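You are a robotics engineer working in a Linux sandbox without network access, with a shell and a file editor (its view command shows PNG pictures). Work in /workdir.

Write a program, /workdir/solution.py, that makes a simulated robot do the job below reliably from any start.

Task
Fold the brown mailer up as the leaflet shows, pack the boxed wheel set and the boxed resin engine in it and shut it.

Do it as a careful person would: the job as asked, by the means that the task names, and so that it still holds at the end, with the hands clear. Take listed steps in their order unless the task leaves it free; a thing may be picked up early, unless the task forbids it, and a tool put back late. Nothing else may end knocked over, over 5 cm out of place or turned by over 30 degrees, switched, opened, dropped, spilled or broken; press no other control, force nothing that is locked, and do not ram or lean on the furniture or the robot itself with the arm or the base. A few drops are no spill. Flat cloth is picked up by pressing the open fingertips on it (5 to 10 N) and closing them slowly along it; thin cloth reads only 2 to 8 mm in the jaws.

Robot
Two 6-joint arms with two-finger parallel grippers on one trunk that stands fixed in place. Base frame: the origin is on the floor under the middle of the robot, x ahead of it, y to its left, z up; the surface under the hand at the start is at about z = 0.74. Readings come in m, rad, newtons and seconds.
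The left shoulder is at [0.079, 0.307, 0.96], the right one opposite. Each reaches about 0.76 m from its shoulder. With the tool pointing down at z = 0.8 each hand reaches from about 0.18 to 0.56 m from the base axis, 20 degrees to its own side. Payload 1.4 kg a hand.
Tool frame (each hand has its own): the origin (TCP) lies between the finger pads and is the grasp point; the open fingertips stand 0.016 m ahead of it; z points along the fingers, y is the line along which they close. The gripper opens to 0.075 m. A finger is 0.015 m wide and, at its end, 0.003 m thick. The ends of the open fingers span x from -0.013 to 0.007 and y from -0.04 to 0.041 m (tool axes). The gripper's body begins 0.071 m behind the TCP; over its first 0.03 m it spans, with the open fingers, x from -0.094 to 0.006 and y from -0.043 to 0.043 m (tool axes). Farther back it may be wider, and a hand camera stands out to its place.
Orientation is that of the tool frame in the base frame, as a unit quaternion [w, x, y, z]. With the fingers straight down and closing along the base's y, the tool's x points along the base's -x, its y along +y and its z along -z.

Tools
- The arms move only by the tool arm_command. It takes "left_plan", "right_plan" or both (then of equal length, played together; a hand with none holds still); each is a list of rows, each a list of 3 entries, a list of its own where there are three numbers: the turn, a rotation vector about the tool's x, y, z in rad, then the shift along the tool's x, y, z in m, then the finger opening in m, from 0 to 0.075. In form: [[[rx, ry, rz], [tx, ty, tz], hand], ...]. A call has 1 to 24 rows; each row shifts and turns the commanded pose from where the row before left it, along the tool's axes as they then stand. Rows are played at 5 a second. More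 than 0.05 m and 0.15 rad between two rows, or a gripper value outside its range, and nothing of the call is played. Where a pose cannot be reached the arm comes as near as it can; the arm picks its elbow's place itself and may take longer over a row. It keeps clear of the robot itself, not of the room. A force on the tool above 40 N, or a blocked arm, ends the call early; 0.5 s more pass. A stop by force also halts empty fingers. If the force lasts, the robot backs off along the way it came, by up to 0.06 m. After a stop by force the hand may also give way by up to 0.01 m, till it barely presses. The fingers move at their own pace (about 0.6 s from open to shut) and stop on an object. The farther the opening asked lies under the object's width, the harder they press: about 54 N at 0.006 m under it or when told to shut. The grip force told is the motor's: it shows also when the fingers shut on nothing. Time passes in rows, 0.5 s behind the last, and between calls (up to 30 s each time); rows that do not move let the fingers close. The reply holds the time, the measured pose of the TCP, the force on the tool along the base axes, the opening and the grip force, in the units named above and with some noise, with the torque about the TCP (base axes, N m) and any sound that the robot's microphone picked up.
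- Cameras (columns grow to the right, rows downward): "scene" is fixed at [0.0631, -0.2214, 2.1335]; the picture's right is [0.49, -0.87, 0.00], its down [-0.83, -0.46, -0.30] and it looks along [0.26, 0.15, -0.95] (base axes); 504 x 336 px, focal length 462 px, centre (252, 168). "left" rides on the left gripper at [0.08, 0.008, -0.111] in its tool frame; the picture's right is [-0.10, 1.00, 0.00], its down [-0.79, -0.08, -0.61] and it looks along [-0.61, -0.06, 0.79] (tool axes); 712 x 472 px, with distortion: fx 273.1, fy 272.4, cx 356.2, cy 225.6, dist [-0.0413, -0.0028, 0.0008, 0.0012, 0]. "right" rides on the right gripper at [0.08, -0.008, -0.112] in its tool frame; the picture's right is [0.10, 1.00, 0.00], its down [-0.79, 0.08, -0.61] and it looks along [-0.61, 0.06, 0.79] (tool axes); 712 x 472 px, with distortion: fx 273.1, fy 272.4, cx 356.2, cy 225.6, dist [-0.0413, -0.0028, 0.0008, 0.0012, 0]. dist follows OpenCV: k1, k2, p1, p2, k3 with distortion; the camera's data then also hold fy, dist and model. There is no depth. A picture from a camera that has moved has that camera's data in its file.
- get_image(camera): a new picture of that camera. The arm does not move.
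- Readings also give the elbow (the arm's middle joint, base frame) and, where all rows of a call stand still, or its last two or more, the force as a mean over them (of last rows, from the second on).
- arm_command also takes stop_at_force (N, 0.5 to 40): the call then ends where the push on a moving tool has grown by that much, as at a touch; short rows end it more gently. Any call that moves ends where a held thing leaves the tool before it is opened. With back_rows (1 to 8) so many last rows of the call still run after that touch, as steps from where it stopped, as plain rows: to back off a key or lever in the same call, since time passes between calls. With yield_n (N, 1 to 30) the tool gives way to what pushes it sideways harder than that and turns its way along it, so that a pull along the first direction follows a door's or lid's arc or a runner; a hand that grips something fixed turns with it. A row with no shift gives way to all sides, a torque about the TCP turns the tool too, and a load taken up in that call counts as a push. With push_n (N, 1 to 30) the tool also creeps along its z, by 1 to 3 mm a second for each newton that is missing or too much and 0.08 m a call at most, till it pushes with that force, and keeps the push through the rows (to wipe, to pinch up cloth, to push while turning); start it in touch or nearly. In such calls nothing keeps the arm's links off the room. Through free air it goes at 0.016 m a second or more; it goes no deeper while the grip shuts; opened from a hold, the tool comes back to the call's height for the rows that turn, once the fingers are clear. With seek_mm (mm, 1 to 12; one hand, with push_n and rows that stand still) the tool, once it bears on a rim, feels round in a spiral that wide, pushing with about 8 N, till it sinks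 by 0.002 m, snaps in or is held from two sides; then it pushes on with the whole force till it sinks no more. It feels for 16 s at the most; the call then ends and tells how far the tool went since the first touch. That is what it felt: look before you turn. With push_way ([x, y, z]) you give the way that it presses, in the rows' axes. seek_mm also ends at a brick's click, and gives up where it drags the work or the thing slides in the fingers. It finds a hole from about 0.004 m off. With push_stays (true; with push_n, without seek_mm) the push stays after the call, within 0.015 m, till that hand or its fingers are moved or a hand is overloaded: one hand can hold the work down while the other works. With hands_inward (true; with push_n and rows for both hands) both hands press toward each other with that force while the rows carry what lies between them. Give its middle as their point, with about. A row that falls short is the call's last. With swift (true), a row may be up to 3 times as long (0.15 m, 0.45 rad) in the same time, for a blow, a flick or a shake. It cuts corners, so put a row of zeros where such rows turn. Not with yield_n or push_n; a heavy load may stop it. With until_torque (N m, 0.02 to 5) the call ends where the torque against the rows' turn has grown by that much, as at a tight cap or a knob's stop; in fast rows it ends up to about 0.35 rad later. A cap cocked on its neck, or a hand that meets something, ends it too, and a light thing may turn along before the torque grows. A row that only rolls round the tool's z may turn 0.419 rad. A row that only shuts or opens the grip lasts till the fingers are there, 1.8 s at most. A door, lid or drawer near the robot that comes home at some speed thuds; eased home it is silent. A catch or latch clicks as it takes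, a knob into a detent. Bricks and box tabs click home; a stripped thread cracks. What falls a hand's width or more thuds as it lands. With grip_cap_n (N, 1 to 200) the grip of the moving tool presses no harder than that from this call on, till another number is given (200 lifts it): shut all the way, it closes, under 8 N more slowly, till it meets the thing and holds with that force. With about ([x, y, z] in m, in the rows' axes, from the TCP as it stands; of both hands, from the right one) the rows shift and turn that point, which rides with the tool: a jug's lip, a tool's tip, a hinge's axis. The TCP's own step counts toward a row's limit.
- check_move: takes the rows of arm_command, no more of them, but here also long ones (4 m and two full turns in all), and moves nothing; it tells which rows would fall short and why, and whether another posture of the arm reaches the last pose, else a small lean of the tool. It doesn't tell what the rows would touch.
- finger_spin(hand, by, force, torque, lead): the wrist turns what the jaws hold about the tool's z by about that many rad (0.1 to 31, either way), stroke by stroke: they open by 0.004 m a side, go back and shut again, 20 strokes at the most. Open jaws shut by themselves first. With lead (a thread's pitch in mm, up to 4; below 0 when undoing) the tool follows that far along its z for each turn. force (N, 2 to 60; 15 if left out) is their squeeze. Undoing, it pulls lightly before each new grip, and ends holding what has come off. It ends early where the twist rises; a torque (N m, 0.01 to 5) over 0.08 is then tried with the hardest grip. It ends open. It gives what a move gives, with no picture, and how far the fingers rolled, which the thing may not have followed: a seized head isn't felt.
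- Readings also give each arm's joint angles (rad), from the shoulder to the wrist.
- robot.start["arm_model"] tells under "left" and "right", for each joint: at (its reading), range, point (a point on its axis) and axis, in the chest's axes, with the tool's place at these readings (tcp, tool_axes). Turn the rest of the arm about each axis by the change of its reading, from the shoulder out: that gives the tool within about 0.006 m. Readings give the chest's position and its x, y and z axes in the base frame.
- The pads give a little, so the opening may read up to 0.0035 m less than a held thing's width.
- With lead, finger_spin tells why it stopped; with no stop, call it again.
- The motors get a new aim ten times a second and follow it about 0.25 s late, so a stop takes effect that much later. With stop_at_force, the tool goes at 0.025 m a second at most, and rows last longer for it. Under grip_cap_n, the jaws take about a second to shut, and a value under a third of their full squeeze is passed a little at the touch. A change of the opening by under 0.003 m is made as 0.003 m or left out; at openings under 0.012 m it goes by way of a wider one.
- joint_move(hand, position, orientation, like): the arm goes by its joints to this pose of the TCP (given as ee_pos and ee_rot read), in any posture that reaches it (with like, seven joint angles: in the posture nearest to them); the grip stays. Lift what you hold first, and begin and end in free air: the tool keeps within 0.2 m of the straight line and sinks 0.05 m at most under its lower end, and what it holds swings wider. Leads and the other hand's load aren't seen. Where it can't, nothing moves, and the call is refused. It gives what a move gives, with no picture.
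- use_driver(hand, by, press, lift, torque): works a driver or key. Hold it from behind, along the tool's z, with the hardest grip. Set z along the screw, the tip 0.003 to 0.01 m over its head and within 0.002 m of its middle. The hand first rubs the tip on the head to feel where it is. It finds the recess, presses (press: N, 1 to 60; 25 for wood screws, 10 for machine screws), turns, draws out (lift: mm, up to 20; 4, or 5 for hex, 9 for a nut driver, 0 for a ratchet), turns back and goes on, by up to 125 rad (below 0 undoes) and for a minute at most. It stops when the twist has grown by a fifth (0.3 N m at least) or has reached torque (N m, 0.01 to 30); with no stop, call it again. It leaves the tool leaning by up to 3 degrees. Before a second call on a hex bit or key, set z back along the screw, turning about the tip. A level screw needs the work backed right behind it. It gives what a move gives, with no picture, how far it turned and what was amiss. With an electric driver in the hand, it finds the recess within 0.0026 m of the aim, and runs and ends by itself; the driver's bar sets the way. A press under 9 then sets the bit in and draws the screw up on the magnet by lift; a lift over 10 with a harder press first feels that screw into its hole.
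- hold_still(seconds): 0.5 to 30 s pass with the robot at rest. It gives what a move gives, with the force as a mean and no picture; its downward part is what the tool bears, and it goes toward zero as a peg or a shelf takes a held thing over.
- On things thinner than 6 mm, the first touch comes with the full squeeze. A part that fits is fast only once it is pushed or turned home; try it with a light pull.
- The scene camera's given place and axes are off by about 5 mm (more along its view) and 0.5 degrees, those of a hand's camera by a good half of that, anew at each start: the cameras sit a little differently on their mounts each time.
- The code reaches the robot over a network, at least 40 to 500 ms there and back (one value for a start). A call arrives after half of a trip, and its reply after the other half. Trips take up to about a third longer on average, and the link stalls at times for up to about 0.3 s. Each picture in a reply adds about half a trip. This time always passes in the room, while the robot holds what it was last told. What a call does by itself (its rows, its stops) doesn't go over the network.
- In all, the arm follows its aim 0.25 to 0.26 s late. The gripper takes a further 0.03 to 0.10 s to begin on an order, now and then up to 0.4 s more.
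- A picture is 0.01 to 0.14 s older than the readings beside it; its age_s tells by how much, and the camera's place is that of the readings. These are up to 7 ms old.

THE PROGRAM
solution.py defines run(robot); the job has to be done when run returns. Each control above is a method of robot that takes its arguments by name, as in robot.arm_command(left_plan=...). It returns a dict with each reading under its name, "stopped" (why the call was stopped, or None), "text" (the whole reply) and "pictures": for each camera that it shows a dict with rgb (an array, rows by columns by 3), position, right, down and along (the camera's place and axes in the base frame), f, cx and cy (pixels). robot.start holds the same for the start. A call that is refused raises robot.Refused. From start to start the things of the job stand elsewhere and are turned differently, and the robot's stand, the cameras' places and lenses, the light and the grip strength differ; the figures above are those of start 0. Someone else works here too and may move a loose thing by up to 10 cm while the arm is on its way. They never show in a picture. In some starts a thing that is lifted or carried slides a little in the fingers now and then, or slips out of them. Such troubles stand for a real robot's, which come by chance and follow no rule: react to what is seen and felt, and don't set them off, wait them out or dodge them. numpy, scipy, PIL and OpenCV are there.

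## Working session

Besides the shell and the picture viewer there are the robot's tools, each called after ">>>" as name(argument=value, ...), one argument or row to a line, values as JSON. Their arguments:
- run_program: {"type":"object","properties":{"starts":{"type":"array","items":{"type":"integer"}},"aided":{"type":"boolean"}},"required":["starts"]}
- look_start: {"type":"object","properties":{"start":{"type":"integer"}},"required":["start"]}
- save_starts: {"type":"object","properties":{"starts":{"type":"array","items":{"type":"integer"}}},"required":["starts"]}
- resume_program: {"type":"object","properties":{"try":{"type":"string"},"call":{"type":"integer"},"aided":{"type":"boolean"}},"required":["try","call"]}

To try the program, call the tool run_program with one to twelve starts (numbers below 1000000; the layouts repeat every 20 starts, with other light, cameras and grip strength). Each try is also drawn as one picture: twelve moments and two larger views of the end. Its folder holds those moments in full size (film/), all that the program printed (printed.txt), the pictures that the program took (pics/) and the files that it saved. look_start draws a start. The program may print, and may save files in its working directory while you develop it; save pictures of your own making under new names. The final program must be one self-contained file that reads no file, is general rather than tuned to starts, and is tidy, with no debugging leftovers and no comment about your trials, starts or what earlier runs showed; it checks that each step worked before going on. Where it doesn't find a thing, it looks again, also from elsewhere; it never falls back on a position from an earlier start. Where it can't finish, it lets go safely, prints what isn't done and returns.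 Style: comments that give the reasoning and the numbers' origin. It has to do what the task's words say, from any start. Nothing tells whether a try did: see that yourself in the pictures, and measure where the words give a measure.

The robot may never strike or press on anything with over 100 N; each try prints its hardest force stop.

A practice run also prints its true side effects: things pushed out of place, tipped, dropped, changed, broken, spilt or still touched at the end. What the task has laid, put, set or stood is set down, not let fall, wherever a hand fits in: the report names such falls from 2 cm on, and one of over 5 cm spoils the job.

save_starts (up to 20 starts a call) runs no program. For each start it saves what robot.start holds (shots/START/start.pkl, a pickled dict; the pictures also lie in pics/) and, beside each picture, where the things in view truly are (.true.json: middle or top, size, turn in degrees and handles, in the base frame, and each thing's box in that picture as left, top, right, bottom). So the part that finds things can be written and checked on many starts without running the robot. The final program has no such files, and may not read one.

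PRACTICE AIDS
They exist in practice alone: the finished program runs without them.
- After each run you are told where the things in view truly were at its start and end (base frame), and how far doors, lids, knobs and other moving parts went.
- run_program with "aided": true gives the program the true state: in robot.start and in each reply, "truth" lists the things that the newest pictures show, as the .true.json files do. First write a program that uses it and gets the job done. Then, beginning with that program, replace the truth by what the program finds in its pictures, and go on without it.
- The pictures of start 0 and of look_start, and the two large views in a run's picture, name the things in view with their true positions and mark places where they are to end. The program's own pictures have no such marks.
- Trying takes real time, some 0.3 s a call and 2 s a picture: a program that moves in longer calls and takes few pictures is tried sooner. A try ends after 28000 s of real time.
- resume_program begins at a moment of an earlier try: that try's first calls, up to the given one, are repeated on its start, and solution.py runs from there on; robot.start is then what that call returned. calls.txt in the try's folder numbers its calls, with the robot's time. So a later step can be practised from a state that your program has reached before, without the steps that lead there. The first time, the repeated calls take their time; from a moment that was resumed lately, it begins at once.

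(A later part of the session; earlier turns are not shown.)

```bash
cd /workdir && ls && ls src dev && wc -l src/*.py dev/*.py && cat src/a_geom.py
```

```text
dev
pics
runs
shots
solution.py
src
start0
v
dev:
d1.py
dbg.py
design.py
dry.py
e1.py
e2.py
fit1.pkl
fit1.py
fit2.py
fitk.py
fitkeep.py
fitkeep2.py
fric.py
handshape.py
harness.py
keep.pkl
keepfit.pkl
keepmodel.py
kin.py
layouts.py
layouts2.py
lib0.py
load.py
log.sh
mk.py
model0.py
show.py
t_cal.py
vis0.py
why.py
x1.py
x2.py

src:
a_geom.py
b_vision.py
c_rig.py
d_job.py
e_fold.py
  265 src/a_geom.py
  241 src/b_vision.py
  151 src/c_rig.py
   74 src/d_job.py
  122 src/e_fold.py
    9 dev/d1.py
   14 dev/dbg.py
   78 dev/design.py
   48 dev/dry.py
   21 dev/e1.py
   29 dev/e2.py
   18 dev/fit1.py
   34 dev/fit2.py
   21 dev/fitk.py
   41 dev/fitkeep.py
   17 dev/fitkeep2.py
   13 dev/fric.py
   17 dev/handshape.py
   92 dev/harness.py
    5 dev/keepmodel.py
   43 dev/kin.py
   19 dev/layouts.py
   12 dev/layouts2.py
   72 dev/lib0.py
    8 dev/load.py
    7 dev/mk.py
   65 dev/model0.py
   15 dev/show.py
   21 dev/t_cal.py
   18 dev/vis0.py
   11 dev/why.py
    8 dev/x1.py
   12 dev/x2.py
 1621 total
import itertools
import re
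from typing import NamedTuple

import cv2
import numpy as np
from scipy.ndimage import gaussian_filter1d
from scipy.spatial.transform import Rotation

HANDS = ("left", "right")
SIDE = {"left": 1, "right": -1}
OTHER = {"left": "right", "right": "left"}
TABLE = 0.74                      # table top; the calibration refers each arm to it
DOWN = np.diag([-1.0, 1.0, -1.0])  # fingers straight down, closing along y
OPEN = 0.075
MM = 0.001
CAMERA = np.array([0.08, 0.0, -0.111])   # a hand camera's place in its tool frame


# --------------------------------------------------------------------------- geometry

def turn(vector):
    """Rotation matrix of a rotation vector."""
    return cv2.Rodrigues(np.asarray(vector, float))[0]


def rot(axis, degrees):
    return turn(np.eye(3)["xyz".index(axis)] * np.radians(degrees))


def rotvec(matrix):
    return Rotation.from_matrix(matrix).as_rotvec()


def unit(v):
    return v / (np.linalg.norm(v, axis=-1, keepdims=True) + 1e-12)


def dot(a, b):
    return (a * b).sum(-1)


def read_pose(reply, hand):
    w, x, y, z = reply[hand + "_ee_rot"]
    return np.array(reply[hand + "_ee_pos"]), Rotation.from_quat([x, y, z, w]).as_matrix()


class Arm:
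    """Kinematics of one arm, and a linear model of how its true pose differs from the read one."""

    JOINTS = [0, 1, 3, 4, 5, 6]   # the third of the seven readings is a dummy
    # Spread of the error terms: six joint zeros, sag of four joints, shift and tilt of the arm's foot.
    SPREAD = np.r_[np.radians([0.7, 1.0, 1.0, 3.5, 3.0, 3.0]), np.radians([0.5, 0.4, 0.6, 0.6]),
                   0.013, 0.011, 0.008, np.radians([0.8, 1.2])]
    STIFFNESS = np.array([80, 80, 80, 10, 10, 10])   # N m / rad: motor torque over the joint's lag
    DRAG = np.radians([0.17, 0.4, 0.35, 0.25, 0.25, 0.28])   # friction leaves a joint this far behind

    def __init__(self, model, chest):
        j = self.JOINTS
        self.q0 = np.array(model["at"])[j]
        self.limits = np.array(model["range"])[j]
        self.points = np.array(model["point"])[j] + chest
        self.axes = unit(np.array(model["axis"])[j])
        self.tcp = np.array(model["tcp"]) + chest
        self.tool = turn(rotvec(np.array(model["tool_axes"]).T))

    def forward(self, q):
        """TCP, tool axes, and a point and the direction of each joint's axis."""
        R, t, points, axes = np.eye(3), np.zeros(3), [], []
        for point, axis, angle in zip(self.points, self.axes, q - self.q0):
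            points.append(R @ point + t)
            axes.append(R @ axis)
            R = R @ turn(axis * angle)
            t = points[-1] - R @ point
        return R @ self.tcp + t, R @ self.tool, np.array(points), np.array(axes)

    def inverse(self, p, R, q):
        """Joint angles for a pose, starting from q, and by how much (m) they miss it."""
        low, high = (self.limits + [0.03, -0.03]).T
        for _ in range(30):
            p1, R1, points, axes = self.forward(q)
            miss = np.r_[p - p1, 0.2 * rotvec(R @ R1.T)]
            J = np.vstack([np.cross(axes, p1 - points).T, 0.2 * axes.T])
            J = J * np.where(J.T @ miss > 0, q < high, q > low)
            step = np.linalg.solve(J.T @ J + 1e-4 * np.eye(6), J.T @ miss)
            if np.abs(step).max() < 2e-4:
                break
            q = np.clip(q + step * min(1.0, 0.4 / np.abs(step).max()), low, high)
        return q, np.linalg.norm(miss)

    def jacobian(self, q, at):
        """Shift of the point `at` and turn of the tool for each joint's turn."""
        _, _, points, axes = self.forward(q)
        return np.vstack([np.cross(axes, at - points).T, axes.T])

    def lead(self, q, at, force):
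        """The joint angles to command so that the soft arm stands at q and pushes with `force` at `at`."""
        q = q + force @ self.jacobian(q, at)[:3] / self.STIFFNESS
        return np.clip(q, self.limits[:, 0] + 0.03, self.limits[:, 1] - 0.03)

    def error_basis(self, q, at):
        """Shift of the point `at` and turn of the tool for each error term."""
        _, R, points, axes = self.forward(q)
        J = self.jacobian(q, at)
        # A joint sags with the lever of the hand's weight, here as a share of the longest lever.
        lever = dot(axes, np.cross(points[5] - points, [0, 0, -1.0]))[1:5] / [0.45, 0.3, 0.11, 0.04]
        tilt = np.vstack([np.cross(np.eye(3)[:2], at - points[0]).T, np.eye(3)[:, :2]])
        return np.hstack([J, J[:, 1:5] * lever, np.eye(6)[:, :3], tilt])


# --------------------------------------------------------------------------- the mailer

# Mailer frame: origin on the table under the middle of the bottom, x toward the lid, y to the left.
# Sizes in mm, as measured on the flat blank.
CARD = 2.8
HALF_X, HALF_Y, WALL = 56.5, 93.3, 63.0


def _panels():
    """name: (parent, point on the crease, its axis, outline); a fold counts positive inward."""
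    def both(points):
        return points + [(x, -y) for x, y in points[::-1]]

    panels = {
        "bottom": (None, (0, 0), (0, 0), both([(-56.5, 93.3), (56.5, 93.3)])),
        "front": ("bottom", (-56.5, 0), (0, 1), both([(-119.4, 90), (-56.5, 90)])),
        "back": ("bottom", (56.5, 0), (0, -1), both([(56.5, 90), (119.4, 90)])),
        "lid": ("back", (119.4, 0), (0, -1), both([(119.4, 83), (229.2, 83)])),
        "flap": ("lid", (229.2, 0), (0, -1), both([(229.2, 82), (262, 82), (273, 79), (281, 71), (284, 60)])),
    }
    ear = [(58.5, 90), (58.5, 140), (62, 143.5), (100.5, 143.5), (114, 120), (117, 90)]
    wing = [(120.5, 83), (123, 99), (131, 112), (144, 124), (166, 139), (200, 139.5), (220, 83)]
    for hand, s in SIDE.items():
        for name, parent, y0, outline in (
                ("front ear", "front", 90, [(-x, y) for x, y in ear]),
                ("back ear", "back", 90, ear),
                ("outer", "bottom", 93.3, [(-56.5, 93.3), (-56.5, 156.3), (56.5, 156.3), (56.5, 93.3)]),
                ("top", hand + " outer", 156.3, [(-54, 156.3), (-53.5, 163.1), (53.5, 163.1), (54, 156.3)]),
                ("inner", hand + " top", 163.1, [(-53.5, 163.1), (-50.5, 225), (50.5, 225), (53.5, 163.1)]),
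                ("wing", "lid", 83, wing)):
            panels[f"{hand} {name}"] = (parent, (0, s * y0), (s, 0), [(x, s * y) for x, y in outline])
    return panels


PANELS = _panels()
NAMES = list(PANELS)


def panel_name(hand, name):
    """The full name of a panel; of a pair, the one on that hand's side."""
    name = name.replace("_", " ")
    return name if name in PANELS else f"{hand} {name}"


def _sides(name):
    """(start, end, outward normal) of each side of a panel's outline, in m."""
    corners = np.array([(x, y, 0) for x, y in PANELS[name][3]]) * MM
    for a, b in zip(corners, np.roll(corners, -1, 0)):
        normal = unit(np.cross(b - a, [0, 0, 1]))
        yield a, b, normal * np.sign(normal @ (a - corners.mean(0)))


def _marks():
    """Points every 4 mm along cut edges and creases: panel, place, outward normal, is-crease."""
    def on_crease(point, name):
        _, (x, y), axis, outline = PANELS[name]
        k = 1 if axis[0] else 0
        ends = [c[1 - k] for c in outline if c[k] == (x, y)[k]]
        return abs(point[k] / MM - (x, y)[k]) < 0.1 and min(ends) - 8 < point[1 - k] / MM < max(ends) + 8

    rows = []
    for i, name in enumerate(NAMES):
        children = [n for n in NAMES if PANELS[n][0] == name]
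        for a, b, normal in _sides(name):
            count = int(np.linalg.norm(b - a) / 0.004)
            for share in (np.arange(count if count > 1 else 0) + 0.5) / max(count, 1):
                point = a + (b - a) * share
                if not any(on_crease(point, child) for child in children):
                    rows.append((i, point, normal, i > 0 and on_crease(point, name)))
    return [np.array(column) for column in zip(*rows)]


MARK_PANEL, MARK_AT, MARK_NORMAL, MARK_CREASE = _marks()
BOUNDS = [np.array([np.r_[n, -n @ a] for a, _, n in _sides(name)]) for name in NAMES]


def _carried(name, by):
    return name is not None and (name == by or _carried(PANELS[name][0], by))


CARRIES = np.array([[_carried(name, by) for name in NAMES] for by in NAMES])


class Mailer:
    """state: x, y, yaw, then the fold angle (rad) of each panel but the bottom."""

    def __init__(self, x, y, yaw):
        self.state = np.r_[x, y, yaw, np.zeros(len(NAMES) - 1)]

    @staticmethod
    def index(name):
        return 2 + NAMES.index(name)

    def __getitem__(self, name):
        return float(np.degrees(self.state[self.index(name)]))

    def __setitem__(self, name, degrees):
        self.state[self.index(name)] = np.radians(degrees)

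    def moved(self, change):
        other = Mailer(0, 0, 0)
        other.state = self.state + change
        return other

    def folded(self, hand, **folds):
        other = self.moved(0)
        for name, degrees in folds.items():
            other[panel_name(hand, name)] = degrees
        return other

    @property
    def axes(self):
        return turn([0, 0, self.state[2]])

    @property
    def origin(self):
        return np.array([self.state[0], self.state[1], TABLE])

    def frames(self):
        """For each panel the turn and shift that take its flat mid-plane to the base frame."""
        Rs, ts = [self.axes], [self.origin + [0, 0, CARD / 2 * MM]]
        for name in NAMES[1:]:
            parent, point, axis, _ = PANELS[name]
            k, point = NAMES.index(parent), np.array([*point, 0]) * MM
            Rs.append(Rs[k] @ turn(np.array([*axis, 0]) * self.state[self.index(name)]))
            ts.append(ts[k] + Rs[k] @ point - Rs[-1] @ point)
        return np.array(Rs), np.array(ts)

    def marks(self, eye):
        """The marks that no panel hides from `eye`: index, place, outward normal, face normal."""
        Rs, ts = self.frames()
        R = Rs[MARK_PANEL]
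        at = np.einsum("nij,nj->ni", R, MARK_AT) + ts[MARK_PANEL]
        seen = np.ones(len(at), bool)
        for Rk, tk, bounds in zip(Rs, ts, BOUNDS):
            a, e = (at - tk) @ Rk, (eye - tk) @ Rk
            behind = a[:, 2] * np.sign(e[2]) < -0.001
            hit = a + (e - a) * (a[:, 2] / (a[:, 2] - e[2] + 1e-12))[:, None]
            seen &= ~(behind & (hit @ bounds[:, :3].T + bounds[:, 3] < 0.002).all(1))
        k = np.flatnonzero(seen)
        return k, at[k], np.einsum("nij,nj->ni", R[k], MARK_NORMAL[k]), R[k, :, 2]

    def motion(self, k, at):
        """How the marks k move with each entry of the state: (marks, state, 3)."""
        Rs, ts = self.frames()
        out = np.zeros((len(k), len(self.state), 3))
        out[:, 0, 0] = out[:, 1, 1] = 1
        out[:, 2] = np.cross([0, 0, 1], at - self.origin)
        for i, name in enumerate(NAMES[1:], 1):
            _, point, axis, _ = PANELS[name]
            pivot = Rs[i] @ [*point, 0] * MM + ts[i]
            out[:, 2 + i] = np.cross(Rs[i] @ [*axis, 0], at - pivot) * CARRIES[i, MARK_PANEL[k]][:, None]
        return out
```

```bash
cd /workdir && cat src/c_rig.py src/d_job.py
```

```text
# --------------------------------------------------------------------------- moving

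class Trouble(Exception):
    """A step did not work."""


class Pose(NamedTuple):
    """TCP, tool axes and opening of a hand, and the force (N) to push with at `contact` (tool frame)."""
    p: np.ndarray
    R: np.ndarray
    opening: float
    push: np.ndarray = np.zeros(3)
    contact: np.ndarray = np.zeros(3)

    def toward(self, other, share):
        """Part of the way to another pose, with the contact point going in a straight line."""
        p, _, opening, push, contact = (a + share * (b - a) for a, b in zip(self, other))
        R = self.R @ turn(share * rotvec(self.R.T @ other.R))
        return Pose(p + (self.R + share * (other.R - self.R) - R) @ contact, R, opening, push, contact)

    def rows_to(self, other, step):
        return max(np.linalg.norm(other.p - self.p) / step, abs(other.opening - self.opening) / (2 * step),
                   np.linalg.norm(rotvec(self.R.T @ other.R)) / min(0.13, 10 * step),
                   np.linalg.norm(other.push - self.push) / min(4, 700 * step))


class Rig:
    """The two arms, moved by their true poses in the base frame."""

    # Corners of the hand in the tool frame: fingertips, palm and camera.
    OUTLINE = np.array([(x, s * y, z) for s in (-1, 1) for x, y, z in
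                        ((4, 40, 16), (6, 55, -71), (-94, 55, -71), (105, 22, -102), (105, 22, -138))]) * MM

    def __init__(self, robot):
        self.robot, self.reading = robot, robot.start
        chest = np.array(robot.start["chest position"])
        self.arms = {h: Arm(robot.start["arm_model"][h], chest) for h in HANDS}
        self.calibration = Calibration(self.arms)
        self.command = {h: read_pose(robot.start, h) for h in HANDS}
        self.aim = {h: Pose(*self.command[h], OPEN) for h in HANDS}
        self.slack = {h: np.zeros(6) for h in HANDS}
        self.heard = []

    def joints(self, hand):
        return np.array(self.reading[hand + "_joint angles"])[Arm.JOINTS]

    def pose(self, hand):
        p, R = read_pose(self.reading, hand)
        shift, twist = self.calibration.error(hand, self.joints(hand))
        return Pose(p + shift, twist @ R, self.reading[hand + "_grip_width"])

    def force(self, hand):
        """The force with which the contact point pushes, from how far the soft joints are bent."""
        arm, (p, R) = self.arms[hand], read_pose(self.reading, hand)
        q = arm.inverse(p, R, self.joints(hand))[0]
        bent = arm.inverse(*self.command[hand], q)[0] - q - self.slack[hand]
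        return np.linalg.lstsq((arm.jacobian(q, p + R @ self.aim[hand].contact)[:3] / Arm.STIFFNESS).T, bent, rcond=None)[0]

    def look(self, camera):
        picture = self.robot.get_image(camera=camera)["pictures"][camera]
        if camera == "scene":
            return View(camera, picture)
        return View(camera, picture, self.joints(camera), read_pose(self.reading, camera))

    def ease(self, hand, poses):
        """Least room that the poses leave: degrees to a joint's end, or mm to the robot's own body."""
        arm, q, least = self.arms[hand], np.array([0, 0.2, 1.6, 1.3, 1.57, 0]), np.inf
        for p, R, opening, push, contact in poses:
            q, miss = arm.inverse(p, R, arm.inverse(p, R, q)[0])
            led = arm.lead(q, p + R @ contact, push)
            p, R, _, _ = arm.forward(led)
            ends = np.degrees(np.minimum(led - arm.limits[:, 0], arm.limits[:, 1] - led)) - [0, 0, 20, 0, 10, 0]
            x, _, z = (p + self.OUTLINE @ R.T).T
            body = np.where(z > 0.88, np.hypot(np.maximum(x - 0.15, 0), z - 0.88), x - 0.15) - 0.015
            least = min(least, ends.min() - miss / MM, body.min() / MM)
        return least

    def plan(self, paths, step):
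        """Commanded poses, row by row, that lead each hand through its poses; None if out of reach."""
        rows = {h: [] for h in paths}
        q, last = {h: self.joints(h) for h in paths}, dict(self.aim)
        slack = dict(self.slack)
        for goals in zip(*paths.values()):
            goals = dict(zip(paths, goals))
            count = 1 + int(max(last[h].rows_to(goal, step) for h, goal in goals.items()))
            for (h, goal), i in itertools.product(goals.items(), range(count)):
                p, R, opening, push, contact = last[h].toward(goal, (i + 1) / count)
                before = q[h]
                for _ in range(2):
                    shift, twist = self.calibration.error(h, q[h])
                    q[h], miss = self.arms[h].inverse(p - shift, twist.T @ R, q[h])
                # Fast rows are in free air, where the nearest pose will do.
                if miss > (0.02 if step > 0.014 else 0.0015):
                    return None
                if rows[h]:
                    slack[h] = np.clip(slack[h] + 2 * (q[h] - before), -Arm.DRAG, Arm.DRAG)
                led = self.arms[h].lead(q[h] + slack[h], p - shift + R @ contact, push)
                rows[h].append(Pose(*self.arms[h].forward(led)[:2], opening))
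            last.update(goals)
        self.slack = slack
        return rows

    def move(self, step=0.03, rest=0, squeeze=None, **paths):
        """Lead the named hands through a pose or a list of poses, by at most `step` m a row."""
        paths = {h: path if isinstance(path, list) else [path] for h, path in paths.items()}
        longest = max(map(len, paths.values()))
        paths = {h: path + path[-1:] * (longest - len(path)) for h, path in paths.items()}
        poses = self.plan(paths, step)
        if poses is None:
            raise Trouble("a pose is out of reach")
        self.aim.update({h: path[-1] for h, path in paths.items()})
        self.play({h: rows + rows[-1:] * rest for h, rows in poses.items()}, squeeze)

    def sweep(self, most, step=0.01, **paths):
        """Move against a load: each leg pushes with the force felt on the last one, up to `most` N."""
        for goals in zip(*paths.values()):
            forces = {h: self.force(h) for h in paths}
            self.move(step, **{h: goal._replace(push=goal.push + forces[h] * min(1, most / (np.linalg.norm(forces[h]) + 1e-9)))
                               for h, goal in zip(paths, goals)})

    def play(self, poses, squeeze):
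        """Send commanded poses, 24 to a call."""
        options = {"grip_cap_n": squeeze} if squeeze else {}
        while any(poses.values()):
            # After a stop the command starts again at the measured pose, so the way back may need several rows.
            now = {h: Pose(*self.command[h], poses[h][0].opening) for h in poses}
            count = int(max(now[h].rows_to(poses[h][0], 0.04) for h in poses))
            poses = {h: [now[h].toward(rows[0], (i + 1) / (count + 1)) for i in range(count)] + rows
                     for h, rows in poses.items()}
            plans = {h + "_plan": [self.row(h, *pose[:3]) for pose in rows[:24]] for h, rows in poses.items()}
            self.reading, options = self.robot.arm_command(**plans, **options), {}
            stop = self.reading["stopped"] or next((key for key in self.reading if "out of reach" in key), None)
            if not stop:
                poses = {h: rows[24:] for h, rows in poses.items()}
                continue
            held = {h: Pose(*self.command[h], self.aim[h].opening) for h in HANDS}
            self.command = {h: read_pose(self.reading, h) for h in HANDS}
            # Card that swings between the fingers counts as a lost thing; that is no reason to give up.
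            if "held thing left" not in stop:
                self.aim = {h: Pose(*self.pose(h)[:2], self.aim[h].opening) for h in HANDS}
                raise Trouble(f"a move ended early: {stop}")
            played = int(re.search(r"\d+", stop).group()) - 1
            left = max(map(len, poses.values())) - played
            poses = {h: poses[h][played:] if h in poses else [held[h]] * left for h in HANDS}

    def row(self, hand, p, R, opening):
        p0, R0 = self.command[hand]
        self.command[hand] = p, R
        return [rotvec(R0.T @ R).tolist(), (R0.T @ (p - p0)).tolist(), float(np.clip(opening, 0, OPEN))]


def pointing(azimuth, tilt=0, roll=0):
    """Tool axes with the fingers `tilt` degrees off straight down toward `azimuth`; unrolled, the camera trails."""
    return rot("z", azimuth) @ rot("y", -tilt) @ rot("z", roll) @ DOWN


def toward(dx, dy, camera):
    """Tool axes with the fingers slanting by dx and dy degrees toward x and y, and the camera at azimuth `camera`."""
    z = unit(np.array([*np.tan(np.radians([dx, dy])), -1]))
    return turn(unit(np.cross([0, 0, -1], z)) * np.arccos(-z[2])) @ rot("z", camera + 180) @ DOWN


def edgewise(azimuth, camera):
    """Tool axes with the fingers in a panel's plane toward `azimuth`, the camera to their left (1) or right (-1)."""
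    return pointing(azimuth, 90, -90 * camera)


class Job:
    def __init__(self, robot):
        self.rig = Rig(robot)
        self.mailer = None

    def at(self, hand, point, R, opening=0, finger=0, push=(0, 0, 0)):
        """Pose with a fingertip (-1, 1, or 0 for midway) at `point`.

        All is in mm and the mailer's frame, written for the left hand and mirrored for the right."""
        mirror = np.array([1, SIDE[hand], 1])
        axes = self.mailer.axes * mirror
        R, tip = axes @ R * mirror, np.array([4, finger * opening / 2, 16]) * mirror * MM
        return Pose(self.mailer.origin + axes @ point * MM - R @ tip, R, opening * MM, axes @ push, tip)

    def on(self, hand, panel, point, R, opening=0, finger=0, push=(0, 0, 0), **folds):
        """As `at`, for a place on the flat blank that is carried along by `panel` as the creases stand, or as `folds` say."""
        shape = self.mailer.folded(hand, **folds)
        carry, origin = (part[NAMES.index(panel_name(hand, panel))] for part in shape.frames())
        carry = carry @ shape.axes.T
        flat = self.at(hand, point, R, opening, finger, push)
        return flat._replace(p=origin + carry @ (flat.p - shape.origin), R=carry @ flat.R)

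    def place(self, hand, panel, point, **folds):
        """Where a place on the flat blank gets to, in the terms of `at`."""
        pose = self.on(hand, panel, point, DOWN, **folds)
        return (pose.p + pose.R @ pose.contact - self.mailer.origin) @ self.mailer.axes * [1, SIDE[hand], 1] / MM

    def park(self, hand, opening=0):
        return Pose(np.array([0.3, SIDE[hand] * 0.42, 0.94]), rot("z", -SIDE[hand] * 30) @ rot("y", -10) @ DOWN, opening)

    def calibrate(self):
        rig, cal = self.rig, self.rig.calibration
        rig.move(**{h: Pose(np.array([0.3, SIDE[h] * 0.2, 0.95]), rot("z", -SIDE[h] * 60) @ DOWN, OPEN) for h in HANDS})
        views = [rig.look(h) for h in HANDS]
        mounted = {v.name: cal.learn_mount(v) for v in views}
        rig.move(**{h: self.park(h) for h in HANDS})
        views.append(rig.look("scene"))
        found = sorted(((search_blank(v), v) for v in views), key=lambda f: -f[0][0])
        blank = Mailer(*found[0][0][1:])
        def learn(view):
            support, cal.x, cal.cov = cal.match(view, blank)
            self.mailer = blank.moved(np.r_[cal.x[cal.PLACE], np.zeros(16)])
            LOG(view.name, int(np.nansum(support)), np.isfinite(support).sum(), self.mailer.state[:3] * [1000, 1000, 57.3])
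        for _, view in found:
            learn(view)
        for h in HANDS:
            for point, azimuth, tilt, roll in (((40, 140, 90), -90, 35, 0), ((30, 40, 150), -50, 15, 0), ((30, 0, 90), -30, 30, 50),
                                               ((60, 0, 70), -50, 5, 0), ((0, 0, 80), -60, 30, -70), ((20, 100, 60), -70, 5, -30)):
                try:
                    rig.move(**{h: self.at(h, point, pointing(azimuth, tilt, roll), 0 if mounted[h] else 75)})
                except Trouble:
                    LOG('skip', h, point)
                    continue
                view = rig.look(h)
                mounted[h] = mounted[h] or cal.learn_mount(view)
                learn(view)
            rig.move(**{h: self.park(h)})
        LOG(mounted)
```

```bash
cd /workdir && cat src/e_fold.py dev/x1.py dev/harness.py dev/mk.py
```

```text
    def glide(self, **paths):
        self.rig.move(step=0.03, **paths)

    def press(self, hand, point, R, force, opening=75, finger=0, above=60):
        """Come down on the card and bear on it."""
        self.glide(**{hand: [self.at(hand, (*point, z), R, opening, finger) for z in (above, 14)]})
        self.rig.move(step=0.005, rest=1, **{hand: [self.at(hand, (*point, 1), R, opening, finger, (0, 0, -f)) for f in (0, force)]})

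    def lift(self, *hands, by=0.06):
        rig = self.rig
        free = {h: Pose(*rig.pose(h)[:2], rig.aim[h].opening) for h in hands}
        rig.move(step=0.02, **{h: [pose._replace(p=pose.p + [0, 0, z]) for z in (0.004, by)] for h, pose in free.items()})

    def drag(self, hand, goal, x=40):
        rig = self.rig
        R = pointing(0, 10)
        self.press(hand, (x, 0), R, 10)
        held = rig.pose(hand)
        before = self.mailer.moved(0)
        self.mailer.state[:3] = goal
        way = np.r_[unit(self.mailer.state[:2] - before.state[:2]), 0]
        end = self.at(hand, (x, 0, 1), R, 75, 0, (0, 0, -10))
        rig.move(step=0.012, rest=2, **{hand: end._replace(push=end.push + 3 * way)})
        now = rig.pose(hand)
        spin = rotvec(now.R @ held.R.T)[2]
        tips = [pose.p + pose.R @ end.contact for pose in (held, now)]
        self.mailer.state[:3] = *(tips[1] + turn([0, 0, spin]) @ (before.origin - tips[0]))[:2], before.state[2] + spin
        self.lift(hand)

    def tip_up(self, hand, point, outward, R, width, lean=48):
        """Bear on the card at `point` beside a crease, pinch the panel's far edge, about `width` away, and tip it up.

        Returns the width of the pinch: a panel that already stands steeply slides up the closing finger."""
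        rig = self.rig
        outward = np.array([*outward, 0])
        finger = -np.sign(R[:, 1] @ outward)

        def pose(degrees, opening, force, z=1, shared=False, under=0):
            p = self.at(hand, (*point, z), turn(np.cross(outward, [0, 0, 1]) * np.radians(degrees)) @ R, opening, finger, (0, 0, -force))
            return p._replace(opening=max(opening - under, 0) * MM, contact=p.contact * [1, 0.6 if shared else 1, 1])

        self.glide(**{hand: [pose(-2, 75, 0, z) for z in (70, 15)]})
        rig.move(step=0.004, rest=1, **{hand: [pose(-2, 75, 0), pose(-2, 75, 15, shared=True)]})
        while True:
            rig.move(step=0.005, rest=3, squeeze=9, **{hand: pose(-2, width, 15, shared=True, under=8)})
            felt = rig.pose(hand).opening / MM
            if width <= 10 or rig.reading[hand + "_grasp_force"] > 5 and felt > width - 6:
                break
            width = max(10, width - (8 if width > 45 else 16))
        rig.move(step=0.001, **{hand: pose(1, felt, 15, under=10)})
        rig.move(step=0.008, rest=15 if felt < 25 else 3, **{hand: pose(lean, felt, 15, under=12)})
        rig.move(step=0.01, squeeze=200, **{hand: [pose(lean / 2, max(felt, 20), 12), pose(0, 75, 6)]})
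        self.lift(hand, by=0.07)
        return felt

    def take(self, hand, panel, point, R, opening=30, away=0.04):
        """Slide the open fingers over a panel and grip it by its faces."""
        rig = self.rig
        pose = self.on(hand, panel, (*point, 0), R, opening)
        near = pose._replace(p=pose.p - away * pose.R[:, 2])
        self.glide(**{hand: [near._replace(p=near.p + [0, 0, 0.05]), near]})
        rig.move(step=0.008, **{hand: pose})
        rig.move(step=0.005, rest=2, squeeze=200, **{hand: pose._replace(opening=0)})

    def bend(self, hand, panel, point, R, stages, down=5, rest=1):
        """Lead a gripped panel through the given fold angles, bearing down so that the bottom stays on the table."""
        path = []
        for folds in stages:
            change = self.mailer.folded(hand, **folds).state - self.mailer.state
            count = 1 + int(np.degrees(np.abs(change).max()) / 15)
            for _ in range(count):
                self.mailer = self.mailer.moved(change / count)
                path.append(self.on(hand, panel, (*point, 0), R, push=(0, 0, -down)))
        self.rig.move(step=0.01, rest=rest, **{hand: path})

    def leave(self, hand, away=0.04, opening=0.03):
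        """Open and draw back along the fingers, then up."""
        rig = self.rig
        pose = Pose(*rig.pose(hand)[:2], opening)
        rig.move(step=0.008, rest=1, **{hand: pose})
        pose = pose._replace(p=pose.p - away * pose.R[:, 2])
        rig.move(step=0.015, **{hand: [pose, pose._replace(p=pose.p + [0, 0, 0.05])]})

    def hold_walls(self, hand):
        """Lay the open fingers across both ears of this side and draw them together and down."""
        R = pointing(-90, 58)

        def pose(z, opening, force=0):
            pose = self.at(hand, (0, 88, z), R, opening, push=(0, 0, -force))
            return pose._replace(contact=pose.contact - [0, 0, 0.025])

        self.glide(**{hand: [pose(z, 66) for z in (120, 62)]})
        self.rig.move(step=0.004, rest=2, **{hand: [pose(51, 66), pose(50, 66, 9), pose(40, 18, 10)]})

    def roll_side(self, hand, x=-5, first=0):
        rig = self.rig

        def pose(point, lean=55, opening=0):
            return self.at(hand, point, rot("x", -lean) @ pointing(0, 18), opening, -1)

        def pushing(outer, top, inner):
            folds = dict(outer=outer, top=top, inner=inner)
            over = top + inner
            tip = self.place(hand, "inner", (x, 196, -np.interp(over, (60, 130), (4.4, 1.4))), **folds)
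            if outer < 80:
                return pose(tip, 55, 50 * (outer > 30))
            foot = self.place(hand, "outer", (x, np.interp(over, (90, 180), (138, 123)), -1.4), **folds)
            _, across, up = (foot - tip) * [1, 1, -1]
            return pose(tip, np.degrees(np.arctan2(up, across)), np.hypot(up, across))

        stages = ((15, 5, 30), (40, 7, 38), (65, 9, 45), (86, 10, 58), (88, 12, 80), (88, 15, 98), (89, 22, 108), (90, 35, 112), (90, 55, 110), (90, 90, 90))
        if first:
            self.glide(**{hand: [pose((x, 180, z), 55, 50) for z in (150, 85)]})
        else:
            self.glide(**{hand: [pose((x, 245, z)) for z in (70, 15)]})
            rig.move(step=0.006, **{hand: [pose((x, y, z)) for y, z in ((238, 3), (211, 3), (196, 15))]})
        rig.sweep(8, **{hand: [pushing(*a) for a in stages[first:]]})
        rig.look(hand)
        rig.move(step=0.004, rest=5, **{hand: pushing(90, 90, 90)._replace(opening=0)})
        rig.look(hand)
        self.leave(hand, 0.02, 0.03)
def experiment(job,spy):
    rig=job.rig; at=job.at
    spy.verbose=True
    sync(job,spy)
    job.hold_walls('right'); rig.look('right'); sync(job,spy); ckpt(job,'held')
    job.roll_side('left',first=2)
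    job.lift('right'); job.glide(**{k:job.park(k) for k in HANDS})
    rig.look('scene')
# ---- development harness
import pickle, base64, time, traceback
np.set_printoptions(precision=1,suppress=True,linewidth=220)
SHORT={'front wall':'F','back wall':'B','lid':'L','tuck flap':'T'}
LONG={'front wall':'front','back wall':'back','lid':'lid','tuck flap':'flap'}
for _h in HANDS:
    for _a,_b,_c in(('front ear','fe','front ear'),('back ear','be','back ear'),('outer wall','o','outer'),('wall top','t','top'),('inner wall','i','inner'),('lid wing','w','wing')):
        SHORT[_h+' '+_a]=_h[0]+_b; LONG[_h+' '+_a]=_h+' '+_c
class Spy:
    def __init__(s,robot,n=0):
        s._r=robot; s.start=robot.start; s.Refused=robot.Refused; s.n=n; s.log=[]; s.truth=robot.start.get('truth'); s.rig=None; s.job=None; s.verbose=False; s.prev={}
    def true_mailer(s):
        return s.prev
    def changes(s):
        out=[]
        for t in s.truth or []:
            n=t['name']
            if n=='brown mailer': k,v='M',(round(t['centre'][0]*1000),round(t['centre'][1]*1000),round(t['centre'][2]*1000-741),round(t['yaw']+90),t['tilt'])
            elif n.startswith('boxed'): k,v=n[6:11],(round(t['centre'][0]*1000),round(t['centre'][1]*1000),round(t['centre'][2]*1000-749),round(t['yaw']),t['tilt'])
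            elif 'now' in t and n[13:] in SHORT: k,v=SHORT[n[13:]],round(t['now'])
            else: continue
            if s.prev.get(k,0)!=v: out.append(f'{k}={v}'.replace(' ',''))
            s.prev[k]=v
        T={t['name'][13:]:t for t in s.truth or []}
        for k,wall,sg in(('B','back',1),('F','front',-1)):
            ears=[T[n] for n in T if n.endswith(wall+' ear')]
            if wall+' wall' not in T and ears and 'M' in s.prev:
                M=s.prev['M']; t=ears[0]; c=rot('z',M[3]).T@(np.array(t['centre'])*1000-[M[0],M[1],741+M[2]])
                if len(ears)>1: c2=rot('z',M[3]).T@(np.array(ears[1]['centre'])*1000-[M[0],M[1],741+M[2]])
                a=lambda c,t:np.degrees(np.arctan2(c[2],sg*c[0]-56.5)-np.arctan2(25*np.sin(np.radians(t['now'])),30))
                v=round(a(c,t) if len(ears)<2 else (a(c,t)+a(c2,ears[1]))/2)
                if abs(v-s.prev.get(k,0))>4: out.append(f'{k}~{v}'); s.prev[k]=v
        return ' '.join(out)
    def __getattr__(s,name):
        def call(**kw):
            r=getattr(s._r,name)(**kw); s.n+=1; s.truth=r.get('truth')
            ex={k:v for k,v in r.items() if not k.startswith(('left_','right_','chest','text','time','truth','pictures','taken','stops so','stopped in')) and 'joints allow' not in k and v}
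            ch=s.changes(); msg=''
            e=dict(n=s.n,name=name,r={k:v for k,v in r.items() if k!='pictures'},true=dict(s.prev))
            if name=='get_image':
                e.update(cam=kw['camera'],pic=r['pictures'][kw['camera']],reading={k:v for k,v in s.rig.reading.items() if k!='pictures'},x=s.rig.calibration.x.copy()); msg='pic '+kw['camera']
                if getattr(s.job,'mailer',None) is not None: e['state']=s.job.mailer.state.copy()
            elif 'left_ee_pos' in r and s.rig:
                s.rig.reading=r; m=getattr(s.job,'mailer',None)
                for h in HANDS:
                    if h+'_plan' in kw and m is not None:
                        p,R,g,*_=s.rig.pose(h); f=lambda v:','.join('%.0f'%x for x in v); mir=np.array([1,SIDE[h],1])
                        tips=[m.axes.T@(p+R@[0.004,k*SIDE[h]*g/2,0.016]-m.origin)*1000*mir for k in((-1,1) if g>0.006 else (0,))]
                        msg+=' %s %s F%s%s'%(h[0].upper(),'|'.join(map(f,tips)),','.join('%.1f'%x for x in m.axes.T@s.rig.force(h)*mir),' g%.0f/%.0f'%(g*1000,r[h+'_grasp_force']) if g>0.0005 else '')
                msg=msg.replace(', ',',')
                e['poses']={h:tuple(s.rig.pose(h)) for h in HANDS}; e['cmd']=dict(s.rig.command)
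            s.log.append(e)
            if s.verbose or ex: LOG(s.n,msg,ch,ex or '')
            return r
        return call
_lines=[]
def LOG(*a): _lines.append(' '.join(str(x) for x in a))
def ckpt(job,name):
    spy=job.rig.robot; job.rig.robot=None
    def st(o):
        if isinstance(o,(Rig,Calibration,Arm,Mailer)): return ('__obj__',type(o).__name__,st(o.__dict__))
        if isinstance(o,Pose): return tuple(o)
        if isinstance(o,dict): return {k:st(v) for k,v in o.items() if k!='pictures'}
        return o
    pickle.dump((spy.n,spy.prev,st(job.__dict__)),open(f'ck_{name}.pkl','wb')); job.rig.robot=spy
    LOG('CKPT',name,spy.n)
def restore(o):
    if isinstance(o,tuple) and len(o)==3 and isinstance(o[0],str) and o[0]=='__obj__':
        x=object.__new__(globals()[o[1]]); x.__dict__.update(restore(o[2]))
        if o[1]=='Rig': x.__dict__.setdefault('slack',{h:np.zeros(6) for h in HANDS})
        return x
    if isinstance(o,dict): return {k:restore(v) for k,v in o.items()}
    return o
def run(robot):
    if STATE:
        n,prev,d=pickle.loads(base64.b64decode(STATE)); spy=Spy(robot,n); spy.prev=prev
        job=object.__new__(Job); job.__dict__.update(restore(d)); job.rig.robot=spy; job.rig.aim={h:Pose(*a) for h,a in job.rig.aim.items()}
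    else:
        spy=Spy(robot); job=Job(spy)
    spy.rig=job.rig; spy.job=job
    try: experiment(job,spy)
    except Exception as x: LOG([(f.name,f.line[:60]) for f in traceback.extract_tb(x.__traceback__)[1:]],repr(x)); print('EXC')
    ckpt(job,'end')
    pickle.dump(spy.log,open('log.pkl','wb')); open('log.txt','w').write('\n'.join(_lines)+'\n')
def thing(spy,name):
    t=[t for t in spy.truth if t['name']==name]; return t[0] if t else None
def sync(job,spy):
    m=np.array(spy.prev['M'],float); m=np.array([m[0]/1000,m[1]/1000,np.radians(m[3])])
    if not hasattr(job,'off'): job.off=job.mailer.state[:3]-m
    job.mailer.state[:3]=m+job.off
    for k,v in SHORT.items():
        if v in spy.prev: job.mailer[LONG[k]]=spy.prev[v]
import sys,glob,base64,pickle
src=''.join(open(f).read() for f in sorted(glob.glob('/workdir/src/*.py')))
st=''
if len(sys.argv)>2:
    f=sorted(glob.glob(f'/workdir/runs/{sys.argv[2]}*/ck_{sys.argv[3]}.pkl'))[-1]; b=open(f,'rb').read(); st=base64.b64encode(b).decode(); print(f,pickle.loads(b)[0])
out=src+'\n'+open('/workdir/dev/harness.py').read()+f'\nSTATE={st!r}\n'+open('/workdir/dev/'+sys.argv[1]+'.py').read()
compile(out,'solution.py','exec'); open('/workdir/solution.py','w').write(out)
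```

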